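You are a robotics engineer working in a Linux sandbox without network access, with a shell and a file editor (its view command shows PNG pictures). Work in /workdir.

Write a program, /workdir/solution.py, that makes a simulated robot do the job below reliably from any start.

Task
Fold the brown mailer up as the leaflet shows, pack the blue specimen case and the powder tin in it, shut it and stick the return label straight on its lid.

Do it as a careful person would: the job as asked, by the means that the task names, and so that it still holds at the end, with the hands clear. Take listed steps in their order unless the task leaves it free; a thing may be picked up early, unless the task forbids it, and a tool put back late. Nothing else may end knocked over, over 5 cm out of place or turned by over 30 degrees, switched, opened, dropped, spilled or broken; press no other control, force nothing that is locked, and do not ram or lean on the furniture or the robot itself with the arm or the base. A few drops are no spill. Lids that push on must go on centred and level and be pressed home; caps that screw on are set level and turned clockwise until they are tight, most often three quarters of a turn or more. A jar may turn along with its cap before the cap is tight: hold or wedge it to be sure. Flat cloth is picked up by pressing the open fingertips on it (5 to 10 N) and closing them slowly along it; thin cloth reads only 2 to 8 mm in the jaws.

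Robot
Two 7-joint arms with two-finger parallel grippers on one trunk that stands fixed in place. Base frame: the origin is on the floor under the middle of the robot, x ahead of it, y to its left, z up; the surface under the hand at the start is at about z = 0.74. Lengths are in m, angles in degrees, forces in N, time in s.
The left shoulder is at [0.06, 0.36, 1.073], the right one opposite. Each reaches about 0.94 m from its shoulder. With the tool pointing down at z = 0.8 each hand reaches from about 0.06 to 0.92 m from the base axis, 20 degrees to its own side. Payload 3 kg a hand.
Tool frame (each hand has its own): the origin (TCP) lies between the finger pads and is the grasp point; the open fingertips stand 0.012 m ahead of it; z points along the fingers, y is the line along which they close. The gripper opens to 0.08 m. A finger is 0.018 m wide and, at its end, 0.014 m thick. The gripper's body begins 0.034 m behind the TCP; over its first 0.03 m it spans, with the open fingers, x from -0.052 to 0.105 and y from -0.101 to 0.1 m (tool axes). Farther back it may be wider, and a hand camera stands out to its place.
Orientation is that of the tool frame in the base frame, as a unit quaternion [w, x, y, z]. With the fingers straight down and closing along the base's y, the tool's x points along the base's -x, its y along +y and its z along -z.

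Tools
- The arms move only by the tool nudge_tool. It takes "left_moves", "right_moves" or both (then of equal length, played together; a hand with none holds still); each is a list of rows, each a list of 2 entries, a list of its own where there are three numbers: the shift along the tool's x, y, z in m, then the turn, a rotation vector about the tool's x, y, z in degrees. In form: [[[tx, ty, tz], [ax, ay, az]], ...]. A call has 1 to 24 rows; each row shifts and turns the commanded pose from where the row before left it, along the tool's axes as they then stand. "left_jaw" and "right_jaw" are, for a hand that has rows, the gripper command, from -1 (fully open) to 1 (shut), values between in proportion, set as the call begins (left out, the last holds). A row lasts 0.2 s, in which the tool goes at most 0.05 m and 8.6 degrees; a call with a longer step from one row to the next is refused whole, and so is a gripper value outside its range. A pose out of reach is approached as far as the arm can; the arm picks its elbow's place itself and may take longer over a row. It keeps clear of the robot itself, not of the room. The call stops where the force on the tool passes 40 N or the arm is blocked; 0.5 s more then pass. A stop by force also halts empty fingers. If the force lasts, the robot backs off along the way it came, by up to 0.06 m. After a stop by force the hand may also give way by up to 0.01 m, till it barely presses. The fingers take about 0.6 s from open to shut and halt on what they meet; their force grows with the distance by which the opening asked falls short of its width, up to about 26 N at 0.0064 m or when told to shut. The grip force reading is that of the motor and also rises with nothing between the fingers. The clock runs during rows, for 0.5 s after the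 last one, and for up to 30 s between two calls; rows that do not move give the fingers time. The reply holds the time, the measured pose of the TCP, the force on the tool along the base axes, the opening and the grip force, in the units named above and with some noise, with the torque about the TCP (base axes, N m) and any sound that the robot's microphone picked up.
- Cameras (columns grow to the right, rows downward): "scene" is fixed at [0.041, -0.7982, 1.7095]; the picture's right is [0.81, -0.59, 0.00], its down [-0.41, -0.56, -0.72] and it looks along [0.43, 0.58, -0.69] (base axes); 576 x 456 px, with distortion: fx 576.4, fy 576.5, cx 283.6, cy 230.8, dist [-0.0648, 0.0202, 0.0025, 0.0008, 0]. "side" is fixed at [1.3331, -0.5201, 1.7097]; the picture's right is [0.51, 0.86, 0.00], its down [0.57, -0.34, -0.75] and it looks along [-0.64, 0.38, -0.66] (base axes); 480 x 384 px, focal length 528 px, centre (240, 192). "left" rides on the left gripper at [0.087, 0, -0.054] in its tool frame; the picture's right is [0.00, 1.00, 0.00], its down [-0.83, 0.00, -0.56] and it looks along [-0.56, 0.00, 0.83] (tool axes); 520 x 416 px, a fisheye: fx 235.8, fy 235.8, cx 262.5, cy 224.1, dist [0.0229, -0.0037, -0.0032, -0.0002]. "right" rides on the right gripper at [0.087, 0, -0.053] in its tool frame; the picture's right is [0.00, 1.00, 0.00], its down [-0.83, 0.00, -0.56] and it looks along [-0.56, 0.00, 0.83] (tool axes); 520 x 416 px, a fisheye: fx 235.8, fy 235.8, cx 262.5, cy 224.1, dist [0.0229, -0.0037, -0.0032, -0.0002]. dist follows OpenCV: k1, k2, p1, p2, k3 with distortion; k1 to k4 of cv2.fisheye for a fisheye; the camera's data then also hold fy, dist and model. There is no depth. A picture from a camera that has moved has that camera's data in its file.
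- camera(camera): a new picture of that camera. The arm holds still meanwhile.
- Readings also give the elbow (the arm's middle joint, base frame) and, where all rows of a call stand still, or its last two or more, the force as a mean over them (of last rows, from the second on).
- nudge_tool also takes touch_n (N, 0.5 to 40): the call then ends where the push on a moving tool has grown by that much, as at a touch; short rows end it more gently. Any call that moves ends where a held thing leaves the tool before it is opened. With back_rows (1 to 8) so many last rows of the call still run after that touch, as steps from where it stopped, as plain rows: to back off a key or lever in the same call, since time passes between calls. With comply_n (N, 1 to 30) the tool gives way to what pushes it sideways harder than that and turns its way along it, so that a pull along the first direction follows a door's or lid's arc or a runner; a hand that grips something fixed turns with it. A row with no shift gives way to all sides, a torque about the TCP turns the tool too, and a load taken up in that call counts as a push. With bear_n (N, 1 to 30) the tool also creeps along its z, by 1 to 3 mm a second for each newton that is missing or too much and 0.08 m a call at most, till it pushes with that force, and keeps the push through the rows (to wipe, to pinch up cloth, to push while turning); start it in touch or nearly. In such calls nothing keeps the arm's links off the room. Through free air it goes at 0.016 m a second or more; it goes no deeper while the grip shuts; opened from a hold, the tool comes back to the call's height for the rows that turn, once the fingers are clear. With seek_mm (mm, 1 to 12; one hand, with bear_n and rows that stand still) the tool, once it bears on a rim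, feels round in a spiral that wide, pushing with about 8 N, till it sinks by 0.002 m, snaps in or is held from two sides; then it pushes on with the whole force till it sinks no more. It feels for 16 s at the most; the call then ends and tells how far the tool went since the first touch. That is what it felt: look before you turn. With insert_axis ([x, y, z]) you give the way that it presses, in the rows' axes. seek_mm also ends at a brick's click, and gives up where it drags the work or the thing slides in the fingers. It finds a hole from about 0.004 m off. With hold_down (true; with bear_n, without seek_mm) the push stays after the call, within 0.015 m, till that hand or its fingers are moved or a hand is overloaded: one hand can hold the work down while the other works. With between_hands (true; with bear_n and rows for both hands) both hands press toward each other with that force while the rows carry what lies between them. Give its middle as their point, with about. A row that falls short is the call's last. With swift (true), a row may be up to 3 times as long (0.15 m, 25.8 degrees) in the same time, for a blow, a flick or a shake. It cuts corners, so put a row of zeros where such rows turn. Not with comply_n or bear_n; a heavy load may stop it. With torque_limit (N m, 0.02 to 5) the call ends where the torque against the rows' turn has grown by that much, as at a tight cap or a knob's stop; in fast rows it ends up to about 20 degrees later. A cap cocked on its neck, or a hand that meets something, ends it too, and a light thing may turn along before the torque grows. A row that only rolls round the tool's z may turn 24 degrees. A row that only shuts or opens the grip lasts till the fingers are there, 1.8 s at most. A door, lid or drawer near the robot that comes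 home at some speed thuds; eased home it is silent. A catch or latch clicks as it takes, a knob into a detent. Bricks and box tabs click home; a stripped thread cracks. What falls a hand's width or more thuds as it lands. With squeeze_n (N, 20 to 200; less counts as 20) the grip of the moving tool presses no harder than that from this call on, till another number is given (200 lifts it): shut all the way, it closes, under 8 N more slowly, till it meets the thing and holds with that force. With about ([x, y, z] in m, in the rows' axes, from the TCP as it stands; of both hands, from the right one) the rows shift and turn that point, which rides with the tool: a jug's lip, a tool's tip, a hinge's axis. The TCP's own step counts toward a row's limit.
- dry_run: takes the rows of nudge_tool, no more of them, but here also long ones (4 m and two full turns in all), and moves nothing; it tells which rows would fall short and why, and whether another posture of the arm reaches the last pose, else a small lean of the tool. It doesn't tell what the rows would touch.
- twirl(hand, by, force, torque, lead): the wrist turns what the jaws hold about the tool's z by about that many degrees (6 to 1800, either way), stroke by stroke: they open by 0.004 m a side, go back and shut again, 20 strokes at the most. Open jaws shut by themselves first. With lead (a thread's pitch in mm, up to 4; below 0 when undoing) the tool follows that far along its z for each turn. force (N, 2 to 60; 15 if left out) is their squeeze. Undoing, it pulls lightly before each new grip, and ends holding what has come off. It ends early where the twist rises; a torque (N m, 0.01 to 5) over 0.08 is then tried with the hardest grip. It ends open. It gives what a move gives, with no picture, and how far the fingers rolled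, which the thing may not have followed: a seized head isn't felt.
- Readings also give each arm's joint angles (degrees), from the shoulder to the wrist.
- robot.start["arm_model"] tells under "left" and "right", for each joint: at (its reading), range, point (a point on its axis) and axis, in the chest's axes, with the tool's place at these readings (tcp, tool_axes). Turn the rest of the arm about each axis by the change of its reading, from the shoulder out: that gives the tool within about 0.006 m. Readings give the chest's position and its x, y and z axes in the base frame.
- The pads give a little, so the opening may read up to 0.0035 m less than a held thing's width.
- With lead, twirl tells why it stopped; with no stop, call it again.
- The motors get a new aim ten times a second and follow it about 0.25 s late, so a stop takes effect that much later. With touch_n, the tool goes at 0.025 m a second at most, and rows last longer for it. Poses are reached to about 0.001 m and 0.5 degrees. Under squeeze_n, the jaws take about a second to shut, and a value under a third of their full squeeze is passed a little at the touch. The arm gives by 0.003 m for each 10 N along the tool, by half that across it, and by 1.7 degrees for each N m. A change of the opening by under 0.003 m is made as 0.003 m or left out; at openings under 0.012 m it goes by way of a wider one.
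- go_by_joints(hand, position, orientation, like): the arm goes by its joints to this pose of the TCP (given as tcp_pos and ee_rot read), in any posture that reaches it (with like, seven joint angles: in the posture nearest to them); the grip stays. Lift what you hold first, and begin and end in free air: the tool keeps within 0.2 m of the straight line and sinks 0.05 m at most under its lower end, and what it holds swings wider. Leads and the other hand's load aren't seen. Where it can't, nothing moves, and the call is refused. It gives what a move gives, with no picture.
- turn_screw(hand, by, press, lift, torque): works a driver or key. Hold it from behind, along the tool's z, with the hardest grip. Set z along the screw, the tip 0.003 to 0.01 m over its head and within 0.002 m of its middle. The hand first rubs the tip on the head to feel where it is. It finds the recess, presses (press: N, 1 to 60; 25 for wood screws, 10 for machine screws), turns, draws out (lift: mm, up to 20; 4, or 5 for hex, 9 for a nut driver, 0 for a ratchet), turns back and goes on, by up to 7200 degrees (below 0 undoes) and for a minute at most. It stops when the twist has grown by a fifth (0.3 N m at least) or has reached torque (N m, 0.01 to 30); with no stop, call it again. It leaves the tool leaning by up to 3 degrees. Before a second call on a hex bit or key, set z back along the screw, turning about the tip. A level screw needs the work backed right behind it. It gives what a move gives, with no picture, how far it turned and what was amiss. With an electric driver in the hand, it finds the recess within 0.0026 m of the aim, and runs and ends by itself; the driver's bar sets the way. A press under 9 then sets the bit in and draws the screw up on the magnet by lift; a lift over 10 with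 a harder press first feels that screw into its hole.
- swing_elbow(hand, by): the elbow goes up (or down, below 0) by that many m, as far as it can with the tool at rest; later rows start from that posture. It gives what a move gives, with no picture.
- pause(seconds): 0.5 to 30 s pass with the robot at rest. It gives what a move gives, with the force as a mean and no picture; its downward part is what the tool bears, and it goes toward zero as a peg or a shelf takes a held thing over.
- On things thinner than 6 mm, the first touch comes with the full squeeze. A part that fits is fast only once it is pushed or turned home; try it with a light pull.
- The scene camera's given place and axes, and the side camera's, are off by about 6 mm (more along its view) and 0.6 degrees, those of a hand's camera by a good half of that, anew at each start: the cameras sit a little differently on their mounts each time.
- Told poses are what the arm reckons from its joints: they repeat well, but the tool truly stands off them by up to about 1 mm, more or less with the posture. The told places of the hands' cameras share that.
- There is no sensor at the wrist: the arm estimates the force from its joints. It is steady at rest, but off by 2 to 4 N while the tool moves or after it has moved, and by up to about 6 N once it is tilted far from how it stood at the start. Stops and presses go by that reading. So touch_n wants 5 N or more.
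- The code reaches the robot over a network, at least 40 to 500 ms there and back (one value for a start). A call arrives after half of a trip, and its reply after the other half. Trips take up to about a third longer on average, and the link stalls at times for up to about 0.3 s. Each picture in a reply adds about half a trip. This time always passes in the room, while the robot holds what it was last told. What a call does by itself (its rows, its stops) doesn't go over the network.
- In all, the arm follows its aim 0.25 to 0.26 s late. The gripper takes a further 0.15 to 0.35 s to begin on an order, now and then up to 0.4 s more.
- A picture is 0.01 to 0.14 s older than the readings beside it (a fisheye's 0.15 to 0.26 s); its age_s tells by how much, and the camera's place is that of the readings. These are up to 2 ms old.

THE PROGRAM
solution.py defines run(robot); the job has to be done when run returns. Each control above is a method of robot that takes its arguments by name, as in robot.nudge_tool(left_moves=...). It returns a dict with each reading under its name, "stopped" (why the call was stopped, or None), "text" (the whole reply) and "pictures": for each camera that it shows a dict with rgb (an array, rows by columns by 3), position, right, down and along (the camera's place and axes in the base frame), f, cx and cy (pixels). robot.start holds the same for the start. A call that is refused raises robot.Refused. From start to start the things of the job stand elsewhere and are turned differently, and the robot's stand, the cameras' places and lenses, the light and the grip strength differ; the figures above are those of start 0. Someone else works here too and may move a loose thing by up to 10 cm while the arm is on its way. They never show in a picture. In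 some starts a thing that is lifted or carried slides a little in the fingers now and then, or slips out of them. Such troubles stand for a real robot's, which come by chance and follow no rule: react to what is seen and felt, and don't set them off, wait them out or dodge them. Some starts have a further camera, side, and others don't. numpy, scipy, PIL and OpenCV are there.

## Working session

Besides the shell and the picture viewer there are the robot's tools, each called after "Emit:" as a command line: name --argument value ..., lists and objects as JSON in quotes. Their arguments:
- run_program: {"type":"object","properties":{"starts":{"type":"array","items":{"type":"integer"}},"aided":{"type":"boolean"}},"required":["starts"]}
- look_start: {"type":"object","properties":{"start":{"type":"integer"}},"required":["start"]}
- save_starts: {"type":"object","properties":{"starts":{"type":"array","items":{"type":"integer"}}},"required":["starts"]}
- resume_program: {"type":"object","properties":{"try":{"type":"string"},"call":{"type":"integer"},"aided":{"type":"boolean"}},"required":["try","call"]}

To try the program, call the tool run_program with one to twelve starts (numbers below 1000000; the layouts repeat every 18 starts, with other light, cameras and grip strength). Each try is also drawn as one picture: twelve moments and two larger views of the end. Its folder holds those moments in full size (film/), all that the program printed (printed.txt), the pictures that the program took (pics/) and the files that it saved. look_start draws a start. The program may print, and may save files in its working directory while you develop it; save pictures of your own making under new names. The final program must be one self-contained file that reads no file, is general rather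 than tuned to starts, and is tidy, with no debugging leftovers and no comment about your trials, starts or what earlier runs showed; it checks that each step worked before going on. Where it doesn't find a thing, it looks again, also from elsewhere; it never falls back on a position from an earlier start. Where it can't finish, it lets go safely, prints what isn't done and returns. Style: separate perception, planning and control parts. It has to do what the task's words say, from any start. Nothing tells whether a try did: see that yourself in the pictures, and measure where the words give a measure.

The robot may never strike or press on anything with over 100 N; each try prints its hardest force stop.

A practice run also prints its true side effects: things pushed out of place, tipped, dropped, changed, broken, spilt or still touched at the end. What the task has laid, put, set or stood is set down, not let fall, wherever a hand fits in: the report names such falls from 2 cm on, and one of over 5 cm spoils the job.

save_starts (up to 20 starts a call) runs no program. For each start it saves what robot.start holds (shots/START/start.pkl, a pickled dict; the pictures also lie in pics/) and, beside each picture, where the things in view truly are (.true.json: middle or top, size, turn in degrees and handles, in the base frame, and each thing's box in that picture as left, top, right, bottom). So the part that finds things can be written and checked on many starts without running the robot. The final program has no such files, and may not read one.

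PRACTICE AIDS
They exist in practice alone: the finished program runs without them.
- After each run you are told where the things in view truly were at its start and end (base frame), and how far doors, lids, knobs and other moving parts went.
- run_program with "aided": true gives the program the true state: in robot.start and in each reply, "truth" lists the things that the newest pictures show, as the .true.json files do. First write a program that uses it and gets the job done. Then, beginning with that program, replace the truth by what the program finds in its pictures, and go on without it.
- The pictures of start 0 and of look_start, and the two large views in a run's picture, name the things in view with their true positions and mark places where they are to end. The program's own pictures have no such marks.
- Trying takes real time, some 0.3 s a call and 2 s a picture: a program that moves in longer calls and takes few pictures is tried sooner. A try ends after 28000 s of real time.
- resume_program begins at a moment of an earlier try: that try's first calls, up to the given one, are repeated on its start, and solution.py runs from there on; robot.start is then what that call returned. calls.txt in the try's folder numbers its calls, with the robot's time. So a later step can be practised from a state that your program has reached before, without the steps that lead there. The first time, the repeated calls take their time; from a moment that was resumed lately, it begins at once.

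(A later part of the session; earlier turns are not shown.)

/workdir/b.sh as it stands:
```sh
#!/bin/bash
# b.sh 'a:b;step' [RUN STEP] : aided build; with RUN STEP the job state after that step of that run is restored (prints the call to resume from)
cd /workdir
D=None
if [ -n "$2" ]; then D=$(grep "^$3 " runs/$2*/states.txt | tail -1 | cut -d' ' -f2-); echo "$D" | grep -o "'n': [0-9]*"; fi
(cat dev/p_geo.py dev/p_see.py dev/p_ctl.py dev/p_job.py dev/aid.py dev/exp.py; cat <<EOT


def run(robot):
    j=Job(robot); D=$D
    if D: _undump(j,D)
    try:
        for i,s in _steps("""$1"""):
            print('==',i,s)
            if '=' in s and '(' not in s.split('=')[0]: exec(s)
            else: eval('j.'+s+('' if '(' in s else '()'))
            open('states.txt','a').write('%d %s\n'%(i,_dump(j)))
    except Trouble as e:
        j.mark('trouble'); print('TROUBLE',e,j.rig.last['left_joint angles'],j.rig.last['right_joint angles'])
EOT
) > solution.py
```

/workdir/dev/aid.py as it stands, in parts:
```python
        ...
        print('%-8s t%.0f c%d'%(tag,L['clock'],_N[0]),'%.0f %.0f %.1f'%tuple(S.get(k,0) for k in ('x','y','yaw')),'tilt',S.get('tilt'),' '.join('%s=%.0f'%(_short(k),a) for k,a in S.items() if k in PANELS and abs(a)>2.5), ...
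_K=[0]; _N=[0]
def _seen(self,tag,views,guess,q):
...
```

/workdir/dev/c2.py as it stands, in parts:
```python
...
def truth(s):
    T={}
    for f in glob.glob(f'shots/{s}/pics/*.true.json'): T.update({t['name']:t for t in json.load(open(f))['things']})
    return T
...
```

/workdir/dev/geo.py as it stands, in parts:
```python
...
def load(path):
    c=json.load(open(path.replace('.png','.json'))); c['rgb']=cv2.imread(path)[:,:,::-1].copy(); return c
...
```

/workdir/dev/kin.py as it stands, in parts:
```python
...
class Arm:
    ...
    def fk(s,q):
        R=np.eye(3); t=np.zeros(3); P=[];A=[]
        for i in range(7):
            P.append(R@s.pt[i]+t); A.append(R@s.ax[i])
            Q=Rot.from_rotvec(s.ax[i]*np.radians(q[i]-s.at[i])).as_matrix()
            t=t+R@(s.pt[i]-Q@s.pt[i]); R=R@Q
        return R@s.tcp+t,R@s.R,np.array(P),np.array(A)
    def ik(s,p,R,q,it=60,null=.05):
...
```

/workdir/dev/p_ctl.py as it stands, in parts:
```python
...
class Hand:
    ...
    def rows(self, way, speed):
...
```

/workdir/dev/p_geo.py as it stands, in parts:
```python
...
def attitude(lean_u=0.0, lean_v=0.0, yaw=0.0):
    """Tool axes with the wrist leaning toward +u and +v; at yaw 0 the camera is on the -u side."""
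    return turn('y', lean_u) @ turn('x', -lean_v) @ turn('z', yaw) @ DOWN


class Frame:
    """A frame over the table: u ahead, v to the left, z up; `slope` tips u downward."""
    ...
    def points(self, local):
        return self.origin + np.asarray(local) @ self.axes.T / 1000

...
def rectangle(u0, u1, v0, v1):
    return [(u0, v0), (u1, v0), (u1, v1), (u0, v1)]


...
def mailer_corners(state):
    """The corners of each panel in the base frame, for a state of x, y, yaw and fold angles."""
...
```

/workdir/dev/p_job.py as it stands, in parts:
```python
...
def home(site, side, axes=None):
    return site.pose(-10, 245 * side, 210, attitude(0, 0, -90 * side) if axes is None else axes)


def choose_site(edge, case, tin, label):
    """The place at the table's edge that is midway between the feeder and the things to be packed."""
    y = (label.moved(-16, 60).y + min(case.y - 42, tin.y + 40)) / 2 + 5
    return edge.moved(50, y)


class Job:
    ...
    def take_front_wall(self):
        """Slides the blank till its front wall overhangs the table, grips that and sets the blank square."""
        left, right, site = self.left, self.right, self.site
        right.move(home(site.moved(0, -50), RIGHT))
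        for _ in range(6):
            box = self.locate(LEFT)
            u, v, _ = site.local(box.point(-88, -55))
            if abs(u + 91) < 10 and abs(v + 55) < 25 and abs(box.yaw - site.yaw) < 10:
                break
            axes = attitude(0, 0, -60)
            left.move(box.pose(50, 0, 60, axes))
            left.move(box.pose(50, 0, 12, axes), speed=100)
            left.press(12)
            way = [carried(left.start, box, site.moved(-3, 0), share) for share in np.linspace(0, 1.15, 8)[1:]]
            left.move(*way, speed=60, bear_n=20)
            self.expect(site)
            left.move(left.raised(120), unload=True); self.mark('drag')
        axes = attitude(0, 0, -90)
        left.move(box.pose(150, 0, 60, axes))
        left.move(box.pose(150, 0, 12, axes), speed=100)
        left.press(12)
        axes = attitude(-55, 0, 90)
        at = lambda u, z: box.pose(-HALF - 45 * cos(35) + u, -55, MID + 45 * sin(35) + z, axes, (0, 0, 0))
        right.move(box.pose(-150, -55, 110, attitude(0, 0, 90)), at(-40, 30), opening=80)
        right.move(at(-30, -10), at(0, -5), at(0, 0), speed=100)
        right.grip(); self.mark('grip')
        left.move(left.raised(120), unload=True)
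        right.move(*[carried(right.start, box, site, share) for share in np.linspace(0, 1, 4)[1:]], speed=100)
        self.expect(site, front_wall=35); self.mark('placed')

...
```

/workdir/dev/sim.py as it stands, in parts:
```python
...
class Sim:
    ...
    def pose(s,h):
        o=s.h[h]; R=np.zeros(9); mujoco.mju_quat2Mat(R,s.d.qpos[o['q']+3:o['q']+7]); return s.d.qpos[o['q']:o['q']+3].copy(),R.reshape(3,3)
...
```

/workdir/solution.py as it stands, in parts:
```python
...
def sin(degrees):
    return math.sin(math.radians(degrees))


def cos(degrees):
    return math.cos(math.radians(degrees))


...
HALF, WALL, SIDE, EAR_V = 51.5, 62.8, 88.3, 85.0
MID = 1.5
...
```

```bash
cd /workdir && python3 - <<'E'
import sys; sys.path.insert(0,'dev')
import json,glob,numpy as np
for s in range(18):
    T={}
    for f in glob.glob(f'shots/{s}/**/*.true.json',recursive=True):
        d=json.load(open(f)); d=d if isinstance(d,list) else d.get('things',d)
        for t in d: T[t['name']]=t
    g=lambda n:[t for k,t in T.items() if k.endswith(n)]
    o=[]
    for n in ('brown mailer','case','tin','return label','leaflet'):
        t=g(n)
        o.append('%s %s %s'%(n[-5:],np.round(np.array(t[0]['centre'][:2])*1e3).astype(int),round(t[0].get('yaw',0))) if t else n+' -')
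    print(s,' | '.join(o))
E
```

```text
0 ailer [535  -7] -93 | case [519 277] -102 | tin [634 325] -96 | label [ 531 -348] -86 | leaflet -
1 ailer [562 -78] -59 | case [580 231] -116 | tin [715 282] -90 | label [ 619 -363] -76 | leaflet -
2 ailer [579  91] -131 | case [536 357] -88 | tin [662 394] -84 | label [ 563 -264] -92 | leaflet -
3 ailer [525 -52] -110 | case [484 300] -71 | tin [635 352] -103 | label [ 536 -319] -80 | leaflet -
4 ailer [583 -22] -88 | case [539 280] -106 | tin [678 240] -88 | label [ 605 -377] -83 | leaflet -
5 ailer [512 -76] -64 | case [513 238] -57 | tin [636 304] -111 | label [ 549 -370] -94 | leaflet -
6 ailer [563  92] -93 | case [526 421] -94 | tin [701 422] -114 | label [ 601 -215] -95 | leaflet -
7 ailer [570 -49] -91 | case [552 262] -121 | tin [689 281] -68 | label [ 618 -381] -107 | leaflet -
8 ailer [520  -8] -63 | case [501 318] -71 | tin [635 350] -67 | label [ 554 -314] -121 | leaflet -
9 ailer [563 151] -118 | case [544 389] -95 | tin [702 395] -60 | label [ 624 -185] -120 | leaflet -
10 ailer [542 -48] -106 | case [508 288] -77 | tin [656 321] -121 | label [ 528 -351] -82 | leaflet -
11 ailer [587  -6] -110 | case [643 397] -63 | tin [749 349] -127 | label [ 670 -256] -96 | leaflet -
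12 ailer [544 -36] -106 | case [473 268] -117 | tin [636 225] -101 | label [ 549 -371] -75 | leaflet -
13 ailer [512  32] -126 | case [537 293] -109 | tin [631 298] -65 | label [ 569 -316] -90 | leaflet -
14 ailer [495 -35] -95 | case [518 273] -87 | tin [621 270] -93 | label [ 547 -391] -85 | leaflet -
15 ailer [548 141] -118 | case [470 399] -75 | tin [641 444] -81 | label [ 564 -217] -101 | leaflet -
16 ailer [481 -10] -66 | case [486 364] -113 | tin [634 398] -109 | label [ 529 -293] -94 | leaflet -
17 ailer [496   5] -95 | case [503 294] -82 | tin [635 308] -122 | label [ 543 -346] -73 | leaflet -
```

```bash
cd /workdir && grep -n "def take_front\|def drag\|def grip_front" -A22 dev_old5/p_job.py | head -70; python3 - <<'E'
import sys; sys.path.insert(0,'dev')
from kin import *
print(AM['right']); print(AM['left']['range'])
E
```

```text
33:    def take_front_wall(self):
34-        """Slides the blank till its front wall overhangs the table, grips that and sets the blank square."""
35-        left, right = self.left, self.right
36-        box = self.locate()
37-        self.site = Frame(self.edge + .055, self.site_y, 0)
38-        self.grip_v = -55.0
39-        right.move((np.array([.42, self.site_y - .27, TABLE + .25]), attitude(0, 0, 45)))
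40-        for _ in range(6):
41-            tcp = box.point(-88, self.grip_v)
42-            shift = np.array([self.edge - .036 - tcp[0], self.site.origin[1] - box.origin[1], 0]) * 1000
43-            near = abs(shift[0]) < 12 and abs(shift[1]) < 30
44-            u, v = (150, 0) if near else (70, 0)
45-            left.move(box.pose(u, v, 60), box.pose(u, v, 12), opening=70, speed=200)
46-            left.press(12)
47-            if near:
48-                break
49-            shift *= min(1.25, 200 / np.linalg.norm(shift))
50-            left.move(left.shifted(shift), speed=60, bear_n=20)
51-            left.move(left.raised(60), unload=True)
52-            box = self.locate(); self.mark('drag')
53-        grip, axes = front_grip(box, 35)
54-        right.move(box.pose(-150, -55, 110, attitude(0, 0, 90)), (grip + box.axes @ (-.04, 0, .03), axes), opening=80)
55-        right.move((grip + box.axes @ (-.03, 0, -.01), axes), (grip + (0, 0, -.005), axes), (grip, axes), speed=100)
{'at': [18.6, -8.22, 5.43, 127.49, 0.86, 60.67, 23.58], 'range': [[-164.0, 164.0], [-99.0, 99.0], [-164.0, 164.0], [6.0, 174.0], [-164.0, 164.0], [-33.0, 179.0], [-209.0, 119.0]], 'point': [[0.06, -0.36, 0.0], [0.06, -0.36, 0.0], [0.0172, -0.3744, 0.3128], [0.0917, -0.3411, 0.3245], [0.4352, -0.19, 0.2085], [0.4352, -0.19, 0.2085], [0.516, -0.1549, 0.1016]], 'axis': [[0.0, 0.0, 1.0], [-0.3189, 0.9478, 0.0], [-0.1355, -0.0456, 0.9897], [-0.4063, 0.9136, -0.0135], [0.7995, 0.3483, -0.4894], [-0.3996, 0.9167, -0.0004], [0.0006, -0.0002, -1.0]], 'slides': [False, False, False, False, False, False, False], 'tcp': [0.516, -0.1549, 0.0016], 'tool_axes': [[-1.0, 0.0005, -0.0006], [0.0005, 1.0, -0.0002], [0.0006, -0.0002, -1.0]]}
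[[-164.0, 164.0], [-99.0, 99.0], [-164.0, 164.0], [6.0, 174.0], [-164.0, 164.0], [-33.0, 179.0], [-209.0, 119.0]]
```

```bash
cd /workdir && ls runs | tail -30 | tr '\n' ' '; ls runs/037*; head -30 runs/037*/calls.txt | cut -c1-160; tail -3 runs/043*/calls.txt | cut -c1-200; grep -l "joint" runs/*/printed.txt
```

```text
014_start0 015_start0 016_start0 017_start0 018_start0 019_start0 020_start0 021_start0 022_start0 023_start0 024_start0 025_start0 026_start0 027_start0 028_start0 029_start0 030_start0 031_start0 032_start0 033_start0 034_start0 035_start0 036_start0 037_start0 038_start0 039_start0 040_start0 041_start0 042_start0 043_start0 calls.txt
film
film.png
pics
printed.txt
solution.py
1 0.2 s camera
2 2.5 s nudge_tool
3 6.0 s nudge_tool
4 7.8 s nudge_tool
5 8.9 s nudge_tool
6 12.3 s nudge_tool
7 13.5 s nudge_tool
8 14.6 s nudge_tool
9 14.9 s camera
10 15.3 s camera
11 17.5 s nudge_tool
12 19.5 s nudge_tool
13 20.5 s nudge_tool
14 24.4 s nudge_tool
15 25.6 s nudge_tool
16 27.0 s nudge_tool
17 29.4 s nudge_tool
18 29.8 s camera
19 31.3 s nudge_tool
20 33.8 s nudge_tool
21 34.1 s camera
22 40.0 s nudge_tool
23 41.0 s nudge_tool
24 43.0 s nudge_tool
25 44.2 s nudge_tool
26 44.5 s camera
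27 48.0 s nudge_tool
28 48.3 s camera
29 51.9 s nudge_tool
30 54.1 s nudge_tool
389 650.6 s camera
390 651.1 s camera
391 651.6 s camera
runs/002_start0/printed.txt
runs/003_start0/printed.txt
runs/031_start0/printed.txt
runs/035_start0/printed.txt
runs/038_start0/printed.txt
runs/039_start0/printed.txt
```

```bash
cd /workdir && cat > dev/k3.py <<'E'
import sys; sys.path.insert(0,'dev')
from kin import *
for n in ('p_geo','p_see','p_ctl','p_job'): exec(compile(open('dev/%s.py'%n).read(),n,'exec'))
class R_: 
    start={}
def track(side,poses,q=None,show=True):
    arm=Arm(SIDES[side]); q=arm.at.copy() if q is None else q
    h=Hand.__new__(Hand); h.side=side; h.loaded=True; p,R,_,_=arm.fk(q); out=[]; worst=0
    for g in poses:
        h.aim=(p,R); rows,_=h.rows([g],230)
        for t,r in rows:
            p=p+R@t; R=R@Rotation.from_rotvec(r,degrees=True).as_matrix()
            q,e,P=arm.ik(p,R,q,it=5,null=.06)
            if e>2: q,e,P=arm.ik(p,R,q,it=25,null=.1)
            worst=max(worst,e)
        out.append((np.round(q).astype(int).tolist(),round(e),np.round(P[3]*1e3).astype(int).tolist()))
    return out,worst,q
if __name__=='__main__':
  for x in (420,470,520):
    for y in (-60,0,110):
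        box=Frame(x,y); axes=attitude(-55,0,90)
        at=lambda u,z: box.pose(-HALF-45*cos(35)+u,-55,MID+45*sin(35)+z,axes,(0,0,0))
        for nm,way in (('A',[home(box,-1),box.pose(-150,-55,110,attitude(0,0,90)),at(-40,30),at(0,0)]),
                  ('B',[home(box,-1),box.pose(-60,-55,150,attitude(0,0,90)),box.pose(-60,-55,150,axes),at(-40,30),at(0,0)])):
            o,w,q=track(-1,way); print(x,y,nm,round(w),o[-2][:2],o[-1])
E
python3 dev/k3.py
```

```text
420 -60 A 0 ([8, 21, 52, 164, -117, 68, 78], 0) ([8, 29, 43, 159, -127, 71, 77], 0, [257, -276, 1320])
420 -60 B 0 ([12, 19, 49, 164, -116, 66, 79], 0) ([11, 28, 41, 159, -126, 69, 78], 0, [249, -268, 1323])
420 0 A 0 ([47, 17, 21, 155, -107, 58, 78], 0) ([44, 25, 17, 150, -115, 58, 80], 0, [190, -201, 1327])
420 0 B 0 ([39, 18, 28, 155, -108, 60, 77], 0) ([37, 26, 24, 150, -116, 61, 78], 0, [205, -210, 1325])
420 110 A 0 ([76, 25, -2, 138, -93, 51, 69], 0) ([73, 31, -4, 134, -99, 49, 72], 0, [133, -139, 1302])
420 110 B 0 ([67, 25, 7, 138, -95, 55, 69], 0) ([64, 31, 5, 134, -101, 53, 71], 0, [156, -148, 1302])
470 -60 A 0 ([31, 15, 23, 160, -122, 56, 80], 0) ([28, 24, 19, 154, -129, 58, 81], 0, [222, -242, 1331])
470 -60 B 0 ([30, 15, 24, 160, -122, 57, 80], 0) ([27, 24, 20, 154, -129, 58, 80], 0, [223, -244, 1331])
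470 0 A 0 ([53, 18, 7, 151, -113, 52, 77], 0) ([50, 26, 4, 146, -119, 52, 79], 0, [189, -194, 1323])
470 0 B 0 ([47, 18, 13, 152, -113, 54, 76], 0) ([44, 26, 10, 146, -120, 54, 78], 0, [201, -203, 1322])
470 110 A 0 ([78, 27, -11, 135, -97, 46, 68], 0) ([75, 33, -12, 130, -102, 43, 71], 0, [140, -132, 1293])
470 110 B 0 ([69, 26, -1, 135, -99, 49, 68], 0) ([66, 33, -3, 130, -104, 47, 70], 0, [162, -143, 1295])
520 -60 A 0 ([43, 17, 4, 154, -127, 50, 80], 0) ([40, 25, 2, 147, -133, 50, 82], 0, [216, -224, 1326])
520 -60 B 0 ([40, 17, 7, 154, -127, 50, 80], 0) ([37, 25, 5, 147, -133, 51, 81], 0, [220, -229, 1326])
520 0 A 0 ([60, 20, -7, 147, -118, 46, 77], 0) ([57, 28, -8, 140, -123, 45, 80], 0, [190, -181, 1314])
520 0 B 0 ([53, 20, 0, 147, -118, 48, 76], 0) ([50, 28, -1, 140, -124, 47, 78], 0, [203, -193, 1315])
520 110 A 0 ([81, 30, -20, 131, -99, 39, 68], 0) ([77, 37, -21, 125, -104, 36, 70], 0, [144, -121, 1279])
520 110 B 0 ([71, 29, -10, 131, -102, 43, 67], 0) ([68, 35, -12, 125, -106, 41, 69], 0, [168, -135, 1284])
```

```bash
cd /workdir && python3 - <<'E'
import re
s=open('dev/p_job.py').read()
s=s.replace("if abs(u + 91) < 10 and abs(v + 55) < 25 and abs(box.yaw - site.yaw) < 10:","if abs(u + 95) < 20 and abs(v + 55) < 35 and abs(box.yaw - site.yaw) < 12:")
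open('dev/p_job.py','w').write(s)
s=open('dev/aid.py').read()
s=s.replace("_K=[0]; _N=[0]","        if tag in JT: print('    J',*[np.round(L[h+'_joint angles']).astype(int) for h in ('left','right')])\nJT=('grip','hold','trouble')\n_K=[0]; _N=[0]")
open('dev/aid.py','w').write(s)
E
./b.sh '0:3'; python3 -c "import ast;ast.parse(open('/workdir/solution.py').read())"
```

```text
(no output)
```

Emit:
run_program --starts '[1,9,2]' --aided true

```text
start 1: the program ran to its end; ended at 104 s after 61 calls; force stops 0; side effects: parcel front is still touched; picture: runs/044_start1/film.png
truly, at the start (base frame, m): brown mailer middle [0.562, -0.078, 0.741], turned -59.0 degrees; blue specimen case middle [0.58, 0.231, 0.749], turned -116.0 degrees; brown mailer inside top [0.565, -0.076, 0.743], turned -59.0 degrees; powder tin middle [0.715, 0.282, 0.749], turned -90.0 degrees; return label middle [0.619, -0.363, 0.816], turned -76.0 degrees; label feeder middle [0.661, -0.352, 0.777], turned -76.0 degrees; brown mailer left lid wing middle [0.651, 0.092, 0.741], turned to 0.0 degrees (shut 90.0, open 0.0); brown mailer left back ear middle [0.576, 0.056, 0.741], turned to 0.0 degrees (shut 90.0, open 0.0); brown mailer right front ear middle [0.547, -0.212, 0.741], turned to -0.0 degrees (shut 90.0, open 0.0); brown mailer right inner wall middle [0.658, -0.24, 0.741], turned to -0.0 degrees (shut 90.0, open 0.0); brown mailer right wall top middle [0.641, -0.211, 0.741], turned to -0.0 degrees (shut 90.0, open 0.0); brown mailer left inner wall middle [0.465, 0.084, 0.741], turned to -0.0 degrees (shut 90.0, open 0.0); brown mailer right outer wall middle [0.623, -0.181, 0.741], turned to -0.0 degrees (shut 90.0, open 0.0); brown mailer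 left wall top middle [0.482, 0.055, 0.741], turned to -0.0 degrees (shut 90.0, open 0.0); brown mailer left outer wall middle [0.5, 0.025, 0.741], turned to -0.0 degrees (shut 90.0, open 0.0); brown mailer lid middle [0.703, 0.007, 0.741], turned to -0.0 degrees (shut 90.0, open 0.0)
truly, at the end (base frame, m): brown mailer middle [0.468, -0.056, 0.743], turned -90.0 degrees; blue specimen case middle [0.58, 0.231, 0.749], turned -116.0 degrees; brown mailer inside top [0.472, -0.056, 0.745], turned -90.0 degrees; powder tin middle [0.715, 0.282, 0.749], turned -90.0 degrees; return label middle [0.619, -0.363, 0.816], turned -76.0 degrees; brown mailer front wall middle [0.39, -0.056, 0.762], turned to 31.0 degrees (shut 90.0, open 0.0); brown mailer right front ear middle [0.391, -0.164, 0.762], turned to 0.0 degrees (shut 90.0, open 0.0); brown mailer right outer wall middle [0.468, -0.176, 0.744], turned to 0.7 degrees (shut 90.0, open 0.0); brown mailer right wall top middle [0.468, -0.211, 0.744], turned to -0.0 degrees (shut 90.0, open 0.0); brown mailer right back ear middle [0.532, -0.164, 0.768], turned to 0.1 degrees (shut 90.0, open 0.0); brown mailer back wall middle [0.533, -0.057, 0.77], turned to 65.6 degrees (shut 90.0, open 0.0); brown mailer left front ear middle [0.391, 0.051, 0.762], turned to 0.0 degrees (shut 90.0, open 0.0); brown mailer right inner wall middle [0.467, -0.245, 0.745], turned to -0.0 degrees (shut 90.0, open 0.0); brown mailer left outer wall middle [0.468, 0.064, 0.743], turned to 0.1 degrees (shut 90.0, open 0.0); brown mailer right lid wing middle [0.569, -0.157, 0.843], turned to 0.1 degrees (shut 90.0, open 0.0); brown mailer lid middle [0.569, -0.057, 0.843], turned to 0.2 degrees (shut 90.0, open 0.0)
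truly, parts that move: brown mailer left lid wing turns from 90 (shut) to 0 (open) degrees: 0 at the start, -0.3 to 0.1 on the way, -0 at the end; brown mailer left back ear turns from 90 (shut) to 0 (open) degrees: 0 at the start, -1.7 to 0.1 on the way, 0 at the end; brown mailer right front ear turns from 90 (shut) to 0 (open) degrees: -0 at the start, -0 to -0 on the way, 0 at the end; brown mailer right inner wall turns from 90 (shut) to 0 (open) degrees: -0 at the start, -0 to -0 on the way, -0 at the end; brown mailer right wall top turns from 90 (shut) to 0 (open) degrees: -0 at the start, -0 to -0 on the way, -0 at the end; brown mailer left inner wall turns from 90 (shut) to 0 (open) degrees: -0 at the start, -0 to -0 on the way, -0 at the end; brown mailer right outer wall turns from 90 (shut) to 0 (open) degrees: -0 at the start, -2.7 to 0.7 on the way, 0.7 at the end; brown mailer left wall top turns from 90 (shut) to 0 (open) degrees: -0 at the start, -0 to -0 on the way, -0 at the end
== 0 survey
 SEEN 1 survey q=0.87 err -0.8 0.4 -0.2 
  mounts [[2.7, 2.2, 10.5, -0.1, -0.3, 0.0], [0.3, 1.5, -3.6, -0.0, -0.2, 0.6]]
survey   t34 c25 562 -78 30.9 tilt 0  F [ 0 -1 -1] [0 1 1] w 79.9 79.9 z 209.5 211.2
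== 1 take_front_wall
 SEEN 2 locate q=0.84 err -1.0 0.6 -0.2 
drag     t54 c36 472 -61 6.2 tilt 0  F [ 1 -1 -1] [-1  1  1] w 79.9 79.9 z 108.4 209.3
 SEEN 3 locate q=0.96 err -0.9 1.2 -0.1 
grip     t71 c46 472 -61 6.0 tilt 4 fw=24 bw=4 F [0 0 4] [5 2 2] w 79.9 4.0 z 3.0 21.0
    J [ 20  53  19  89 -23  41 -35] [  33   22   12  155 -138   56   83]
placed   t74 c48 467 -55 0.0 tilt 2 fw=31 F [0 0 0] [3 2 2] w 79.9 3.0 z 107.5 20.0
== 2 back_wall
 SEEN 4 locate q=0.91 err -1.5 0.3 -0.3 fw=36/31
hold     t84 c55 467 -55 0.0 tilt 2 fw=31 F [-5  1 10] [2 1 2] w 59.7 3.0 z 6.0 20.6
    J [   4   62   33   76  -22   67 -141] [  35   24   14  153 -127   58   81]
143      t94 c58 562 -55 0.7 tilt 142 fw=-46 l=4 row=-3 F [2 0 8] [ 0  4 12] w 59.7 3.0 z 5.9 97.5
80       t97 c59 513 -55 0.6 tilt 81 fw=12 bw=81 F [1 0 8] [0 1 9] w 59.7 3.0 z 5.8 132.2
0        t104 c61 468 -56 -0.0 tilt 2 fw=31 bw=66 F [-1  0  0] [1 1 3] w 60.1 3.0 z 209.1 20.3

start 9: the program ran to its end; ended at 88 s after 56 calls; force stops 0; side effects: parcel right front ear is still touched; parcel lid is still touched; parcel left back ear is still touched; picture: runs/044_start9/film.png
truly, at the start (base frame, m): brown mailer middle [0.563, 0.151, 0.741], turned -118.0 degrees; blue specimen case middle [0.544, 0.389, 0.749], turned -95.0 degrees; brown mailer inside top [0.567, 0.149, 0.743], turned -118.0 degrees; powder tin middle [0.702, 0.395, 0.749], turned -60.0 degrees; return label middle [0.624, -0.185, 0.816], turned -120.0 degrees; brown mailer left front ear middle [0.543, 0.284, 0.741], turned to -0.0 degrees (shut 90.0, open 0.0); brown mailer front wall middle [0.49, 0.19, 0.741], turned to 0.0 degrees (shut 90.0, open 0.0); brown mailer right inner wall middle [0.474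, -0.015, 0.741], turned to -0.0 degrees (shut 90.0, open 0.0); brown mailer right wall top middle [0.49, 0.015, 0.741], turned to -0.0 degrees (shut 90.0, open 0.0); brown mailer right outer wall middle [0.506, 0.045, 0.741], turned to -0.0 degrees (shut 90.0, open 0.0); brown mailer left outer wall middle [0.62, 0.256, 0.741], turned to -0.0 degrees (shut 90.0, open 0.0); brown mailer left wall top middle [0.637, 0.287, 0.741], turned to -0.0 degrees (shut 90.0, open 0.0); brown mailer right front ear middle [0.44, 0.095, 0.741], turned to -0.0 degrees (shut 90.0, open 0.0); brown mailer right back ear middle [0.584, 0.017, 0.741], turned to 0.0 degrees (shut 90.0, open 0.0); brown mailer left inner wall middle [0.653, 0.317, 0.741], turned to -0.0 degrees (shut 90.0, open 0.0); brown mailer right lid wing middle [0.66, -0.015, 0.741], turned to 0.0 degrees (shut 90.0, open 0.0)
truly, at the end (base frame, m): brown mailer middle [0.545, 0.141, 0.802], turned -113.0 degrees; blue specimen case middle [0.526, 0.395, 0.749], turned -119.0 degrees; brown mailer inside top [0.548, 0.14, 0.8], turned -113.0 degrees; powder tin middle [0.702, 0.395, 0.749], turned -60.0 degrees; return label middle [0.624, -0.185, 0.816], turned -120.0 degrees; brown mailer right front ear middle [0.491, 0.063, 0.889], turned to 25.6 degrees (shut 90.0, open 0.0); brown mailer left back ear middle [0.639, 0.21, 0.745], turned to 10.3 degrees (shut 90.0, open 0.0); brown mailer left lid wing middle [0.712, 0.17, 0.742], turned to 8.6 degrees (shut 90.0, open 0.0); brown mailer right outer wall middle [0.499, 0.032, 0.82], turned to 0.1 degrees (shut 90.0, open 0.0); brown mailer left outer wall middle [0.594, 0.249, 0.786], turned to 7.7 degrees (shut 90.0, open 0.0); brown mailer right wall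 top middle [0.485, 0.0, 0.826], turned to -0.0 degrees (shut 90.0, open 0.0); brown mailer left wall top middle [0.611, 0.28, 0.783], turned to 1.2 degrees (shut 90.0, open 0.0); brown mailer back wall middle [0.598, 0.111, 0.757], turned to 49.1 degrees (shut 90.0, open 0.0); brown mailer front wall middle [0.523, 0.163, 0.874], turned to 38.0 degrees (shut 90.0, open 0.0); brown mailer right inner wall middle [0.472, -0.03, 0.831], turned to -0.0 degrees (shut 90.0, open 0.0); brown mailer left inner wall middle [0.629, 0.309, 0.781], turned to 1.3 degrees (shut 90.0, open 0.0)
truly, parts that move: brown mailer left front ear turns from 90 (shut) to 0 (open) degrees: -0 at the start, -0 to -0 on the way, 0 at the end; brown mailer front wall turns from 90 (shut) to 0 (open) degrees: 0 at the start, 0 to 38 on the way, 38 at the end; brown mailer right inner wall turns from 90 (shut) to 0 (open) degrees: -0 at the start, -0 to -0 on the way, -0 at the end; brown mailer right wall top turns from 90 (shut) to 0 (open) degrees: -0 at the start, -0 to -0 on the way, -0 at the end; brown mailer right outer wall turns from 90 (shut) to 0 (open) degrees: -0 at the start, -0 to 0.2 on the way, 0.1 at the end; brown mailer left outer wall turns from 90 (shut) to 0 (open) degrees: -0 at the start, -0 to 7.7 on the way, 7.7 at the end; brown mailer left wall top turns from 90 (shut) to 0 (open) degrees: -0 at the start, -0 to 1.2 on the way, 1.2 at the end; brown mailer right front ear turns from 90 (shut) to 0 (open) degrees: -0 at the start, -0 to 25.6 on the way, 25.6 at the end
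== 0 survey
 SEEN 1 survey q=0.92 err 0.1 0.8 -0.1 
  mounts [[0.2, -1.2, -3.0, 0.1, 0.3, 0.5], [1.5, 1.0, -4.5, -0.2, -0.2, 0.3]]
survey   t36 c25 563 151 -28.3 tilt 0  F [0 1 0] [1 2 0] w 79.9 79.9 z 209.5 210.2
== 1 take_front_wall
 SEEN 2 locate q=0.94 err -0.3 0.7 -0.2 
drag     t56 c36 495 129 -20.9 tilt 0  F [-1  1  0] [ 1  2 -1] w 79.9 79.9 z 108.0 210.3
 SEEN 3 locate q=0.16 err -22.9 -16.6 21.1 
grip     t72 c46 494 129 -22.0 tilt 3 rfe=12 bw=3 fw=29 F [-1  1  6] [3 2 1] w 79.9 2.9 z 3.5 20.3
    J [ 21  41   3 111  -4  28 -64] [  56   33    7  130 -106   52   68]
placed   t74 c48 491 132 -22.0 tilt 3 rfe=12 fw=29 bw=3 F [-1  0  1] [2 0 1] w 79.9 2.9 z 107.6 19.8
== 2 back_wall
 SEEN 4 locate q=0.19 err -14.5 -24.5 23.4 fw=46/29
hold     t84 c55 491 133 -21.9 tilt 3 rfe=12 fw=29 bw=3 F [-2  3 10] [2 1 2] w 59.8 2.9 z 6.1 20.3
    J [   6   48    9   93   -2   58 -163] [  56   33    7  129 -106   53   68]
   * nudge right hand out of reach, approached as far as the arm can: row 14 (row 14: the arm would meet the other arm; short by 0.011 m and 0.0 degrees)
trouble  t88 c56 545 141 -22.9 tilt 55 rfe=26 lbe=10 lw=9 low=8 bw=49 fw=38 F [9 6 9] [-15 -10  13] w 60.1 2.9 z 8.2 137.4
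    J [   6   48    9   93   -2   58 -162] [ 14  29  32 111 -16  49 -37]
TROUBLE the right hand fell 109 mm short [6.5, 47.8, 8.6, 92.9, -1.8, 57.8, -162.5] [13.9, 29.2, 32.1, 111.0, -16.4, 49.4, -37.1]

start 2: the program ran to its end; ended at 54 s after 34 calls; force stops 1, the hardest at 40 N; side effects: parcel is still touched; picture: runs/044_start2/film.png
truly, at the start (base frame, m): brown mailer middle [0.579, 0.091, 0.742], turned -131.0 degrees; blue specimen case middle [0.536, 0.357, 0.749], turned -88.0 degrees; brown mailer inside top [0.582, 0.089, 0.743], turned -131.0 degrees; powder tin middle [0.662, 0.394, 0.749], turned -84.0 degrees; return label middle [0.563, -0.264, 0.816], turned -92.0 degrees; label feeder middle [0.606, -0.266, 0.777], turned -92.0 degrees; brown mailer right back ear middle [0.571, -0.043, 0.742], turned to -0.0 degrees (shut 90.0, open 0.0); brown mailer right lid wing middle [0.638, -0.092, 0.742], turned to 0.0 degrees (shut 90.0, open 0.0); brown mailer right inner wall middle [0.456, -0.052, 0.742], turned to 0.0 degrees (shut 90.0, open 0.0); brown mailer right wall top middle [0.478, -0.026, 0.742], turned to 0.0 degrees (shut 90.0, open 0.0); brown mailer right outer wall middle [0.501, 0.0, 0.742], turned to -0.0 degrees (shut 90.0, open 0.0); brown mailer left front ear middle [0.587, 0.226, 0.742], turned to -0.0 degrees (shut 90.0, open 0.0); brown mailer back wall middle [0.642, 0.037, 0.742], turned to -0.0 degrees (shut 90.0, open 0.0); brown mailer lid middle [0.704, -0.016, 0.742], turned to 0.0 degrees (shut 90.0, open 0.0); brown mailer front wall middle [0.516, 0.145, 0.742], turned to -0.0 degrees (shut 90.0, open 0.0); brown mailer right front ear middle [0.447, 0.063, 0.742], turned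 to -0.0 degrees (shut 90.0, open 0.0)
truly, at the end (base frame, m): brown mailer middle [0.435, 0.076, 0.741], turned -107.0 degrees; blue specimen case middle [0.536, 0.357, 0.749], turned -88.0 degrees; brown mailer inside top [0.439, 0.075, 0.743], turned -107.0 degrees; powder tin middle [0.662, 0.394, 0.749], turned -84.0 degrees; return label middle [0.563, -0.264, 0.816], turned -92.0 degrees; brown mailer back wall middle [0.515, 0.052, 0.742], turned to 0.0 degrees (shut 90.0, open 0.0); brown mailer front wall middle [0.356, 0.1, 0.742], turned to 0.1 degrees (shut 90.0, open 0.0); brown mailer right outer wall middle [0.4, -0.038, 0.742], turned to 0.0 degrees (shut 90.0, open 0.0); brown mailer right back ear middle [0.482, -0.05, 0.742], turned to 0.1 degrees (shut 90.0, open 0.0); brown mailer left outer wall middle [0.47, 0.191, 0.742], turned to 0.0 degrees (shut 90.0, open 0.0); brown mailer left back ear middle [0.545, 0.155, 0.742], turned to 0.1 degrees (shut 90.0, open 0.0); brown mailer right front ear middle [0.326, -0.003, 0.742], turned to 0.0 degrees (shut 90.0, open 0.0); brown mailer lid middle [0.592, 0.028, 0.742], turned to -0.0 degrees (shut 90.0, open 0.0); brown mailer right wall top middle [0.39, -0.072, 0.742], turned to 0.0 degrees (shut 90.0, open 0.0); brown mailer left front ear middle [0.389, 0.203, 0.742], turned to 0.1 degrees (shut 90.0, open 0.0); brown mailer left wall top middle [0.48, 0.224, 0.742], turned to -0.0 degrees (shut 90.0, open 0.0)
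truly, parts that move: brown mailer right back ear turns from 90 (shut) to 0 (open) degrees: -0 at the start, -0 to 0.1 on the way, 0.1 at the end; brown mailer right lid wing turns from 90 (shut) to 0 (open) degrees: 0 at the start, 0 to 0 on the way, 0 at the end; brown mailer right inner wall turns from 90 (shut) to 0 (open) degrees: 0 at the start, 0 to 0 on the way, 0 at the end; brown mailer right wall top turns from 90 (shut) to 0 (open) degrees: 0 at the start, 0 to 0 on the way, 0 at the end; brown mailer right outer wall turns from 90 (shut) to 0 (open) degrees: -0 at the start, -0 to -0 on the way, 0 at the end; brown mailer left front ear turns from 90 (shut) to 0 (open) degrees: -0 at the start, -0 to 0.1 on the way, 0.1 at the end; brown mailer back wall turns from 90 (shut) to 0 (open) degrees: -0 at the start, -0 to -0 on the way, 0 at the end; brown mailer lid turns from 90 (shut) to 0 (open) degrees: 0 at the start, 0 to 0 on the way, -0 at the end
== 0 survey
 SEEN 1 survey q=0.89 err -0.0 0.4 -0.0 
  mounts [[3.9, -0.1, -1.4, -0.4, -0.2, -0.1], [1.9, -0.5, -1.3, 0.3, -0.5, -0.1]]
survey   t36 c25 579 91 -40.6 tilt 0  F [ 0  0 -1] [ 1  0 -1] w 79.9 79.9 z 210.0 211.6
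== 1 take_front_wall
 SEEN 2 locate q=0.96 err -0.3 0.3 0.4 
   * nudge stops so far: 1, the hardest at 40 N
   STOP stopped in row 19 (left hand): the force on the tool passed its limit at 40 N (the readings are from after the stop); the commanded pose is now the measured one
trouble  t54 c34 435 76 -17.1 tilt 0  F [0 0 3] [0 0 0] w 79.9 79.9 z 3.4 209.3
    J [ 29  29   6 137 -11  14  -8] [  1 -22  20 158  11  43 -78]
TROUBLE the left hand was stopped in row 19 (left hand): the force on the tool passed its limit at 40 N (the readings are from after the stop); the commanded pose is now the measured one [29.1, 28.7, 6.3, 136.7, -11.2, 14.1, -8.3] [0.8, -21.8, 20.4, 158.2, 10.8, 42.9, -78.0]
```

View /workdir/runs/044_start9/film.png

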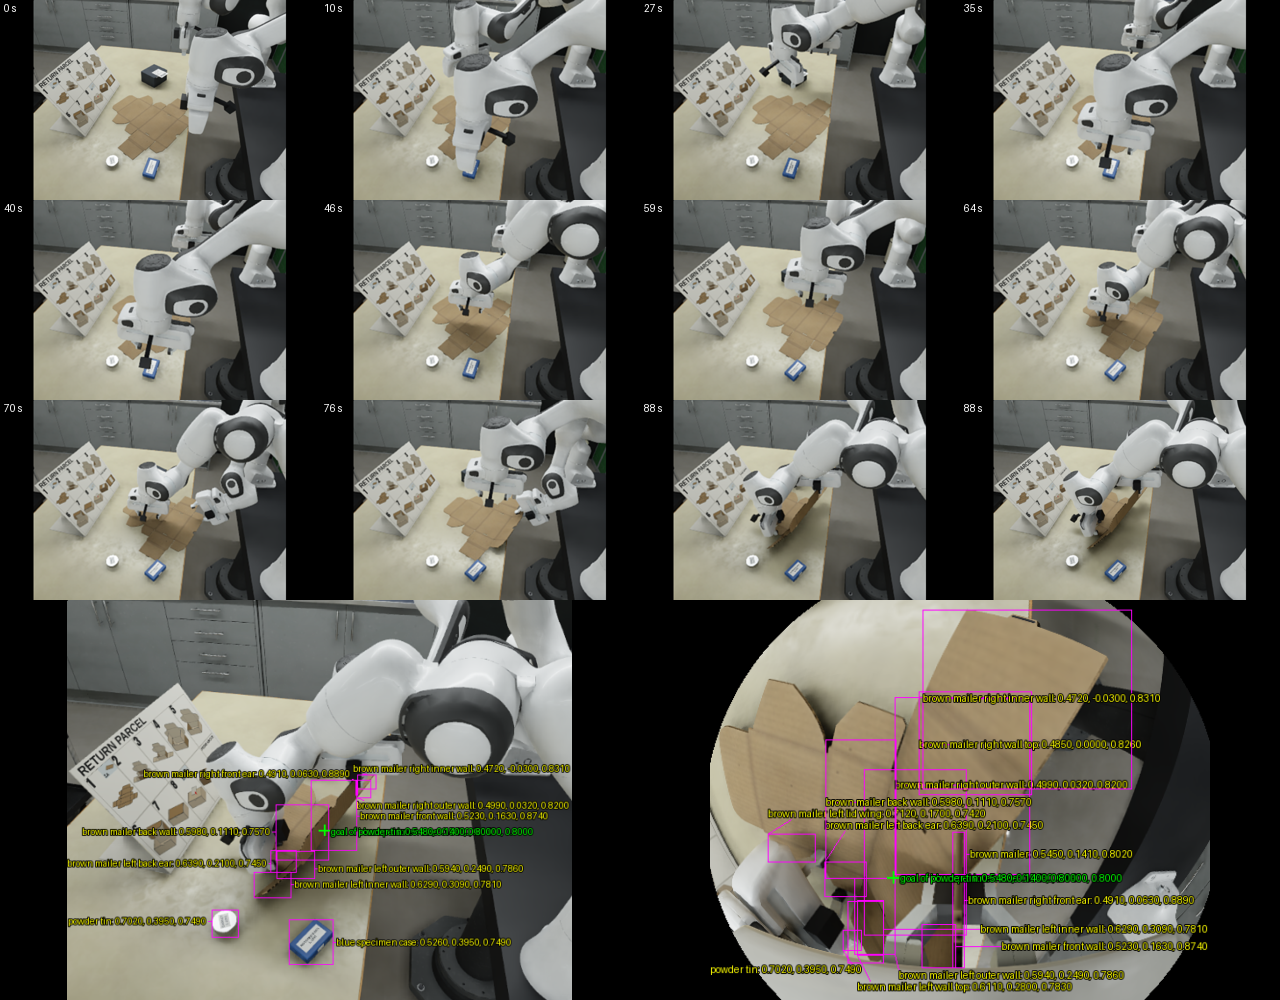

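```bash
cd /workdir && cat > dev/k4.py <<'E'
import sys; sys.path.insert(0,'dev')
from c2 import truth
for n in ('p_geo','p_see','p_ctl','p_job'): exec(compile(open('dev/%s.py'%n).read(),n,'exec'))
EDGE=[370,420,370,370,420,370,420,420,370,420,370,470,370,370,370,370,370,370]
def layout(n):
    T=truth(n); F=lambda k:Frame(T[k]['centre'][0]*1e3,T[k]['centre'][1]*1e3,T[k]['yaw']+90)
    box,case,tin,label=F('brown mailer'),F('blue specimen case'),F('powder tin'),F('return label')
    return box,case,tin,label,choose_site(Frame(EDGE[n],0),case,tin,label)
def dense(P):
    P=np.array(P,float); return np.vstack([np.linspace(a,b,20) for a,b in zip(P,np.roll(P,-1,0))])
def clear(f,obs):
    C=[(c[::2,:2]*1e3).astype(np.float32) for c in mailer_corners(dict(x=f.x,y=f.y,yaw=f.yaw))]
    return [min(-cv2.pointPolygonTest(c,(float(p[0]),float(p[1])),True) for c in C for p in o) for o in obs]
if __name__=='__main__':
  for n in range(18):
    box,case,tin,label,site=layout(n)
    pts=lambda f,P:f.points(np.c_[dense(P),np.zeros(len(P)*20)])[::2,:2]*1e3
    obs=[pts(case,rectangle(-24,24,-38,38)),pts(tin,THINGS['tin'][0][::4]),pts(label,rectangle(-16,102,-60,60))]
    o='%2d site %d %d'%(n,site.x,site.y)
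    for k,fn in (('lin',lambda s:(s,s,s)),('y1',lambda s:(max(0,(s-.25)/.75),min(1,4*s),max(0,(s-.25)/.75))),('yr',lambda s:(max(0,2*s-1),min(1,2*s),min(1,2*s)))):
        c=np.min([clear(Frame(*[a+w*(b-a) for a,b,w in zip((box.x,box.y,box.yaw),(site.x,site.y,site.yaw),fn(s))]),obs) for s in np.linspace(0,1,17)],0)
        o+=' | %s %s'%(k,np.round(c).astype(int))
    print(o,'end',np.round(clear(site,obs)))
E
python3 dev/k4.py
```

```text
 0 site 420 -22 | lin [ 22 100  53] | y1 [ 22 100  42] | yr [ 22 100  43] end [ 52. 188.  65.]
 1 site 470 -54 | lin [ 50 136   9] | y1 [ 49 114   9] | yr [ 22 135   9] end [ 50. 190.  80.]
 2 site 420 60 | lin [21 80 73] | y1 [35 88 44] | yr [30 76 45] end [ 60. 185.  94.]
 3 site 420 2 | lin [ 35 163  11] | y1 [ 30 125  11] | yr [ 34 122   1] end [ 35. 189.  63.]
 4 site 470 -35 | lin [40 49 72] | y1 [40 49 59] | yr [40 49 58] end [ 61. 124.  92.]
 5 site 420 -51 | lin [ 53 155  16] | y1 [ 53 131  18] | yr [ 25 135  17] end [ 53. 193.  80.]
 6 site 470 117 | lin [ 47 116  25] | y1 [43 95 25] | yr [ 45 101  25] end [ 47. 155.  90.]
 7 site 470 -44 | lin [ 44 109  50] | y1 [ 42 106  50] | yr [ 42 108  50] end [ 55. 172. 117.]
 8 site 420 15 | lin [ 46 131  30] | y1 [ 43 107  31] | yr [ 39 112  30] end [ 46. 180. 116.]
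 9 site 470 115 | lin [-9 40 77] | y1 [11 40 46] | yr [-3 40 38] end [ 18. 131. 110.]
10 site 420 -18 | lin [ 50 143  20] | y1 [ 40 116  20] | yr [ 45 117  20] end [ 52. 190.  67.]
11 site 520 85 | lin [ 82 115   8] | y1 [49 64  8] | yr [48 97  8] end [ 87. 115. 112.]
12 site 420 -40 | lin [37 35 53] | y1 [40 35 49] | yr [45 33 37] end [ 46. 116.  77.]
13 site 420 2 | lin [ 8 45 70] | y1 [30 45 41] | yr [10 45 39] end [ 56. 142.  95.]
14 site 420 -45 | lin [49 85 75] | y1 [49 85 64] | yr [49 85 66] end [ 67. 161.  90.]
15 site 420 105 | lin [14 69 99] | y1 [27 69 73] | yr [31 69 42] end [ 31. 186. 102.]
16 site 420 49 | lin [ 57 187   5] | y1 [ 56 132   5] | yr [ 50 143   5] end [ 57. 187.  81.]
17 site 420 -15 | lin [27 93 68] | y1 [27 93 49] | yr [27 93 47] end [ 53. 170.  73.]
```

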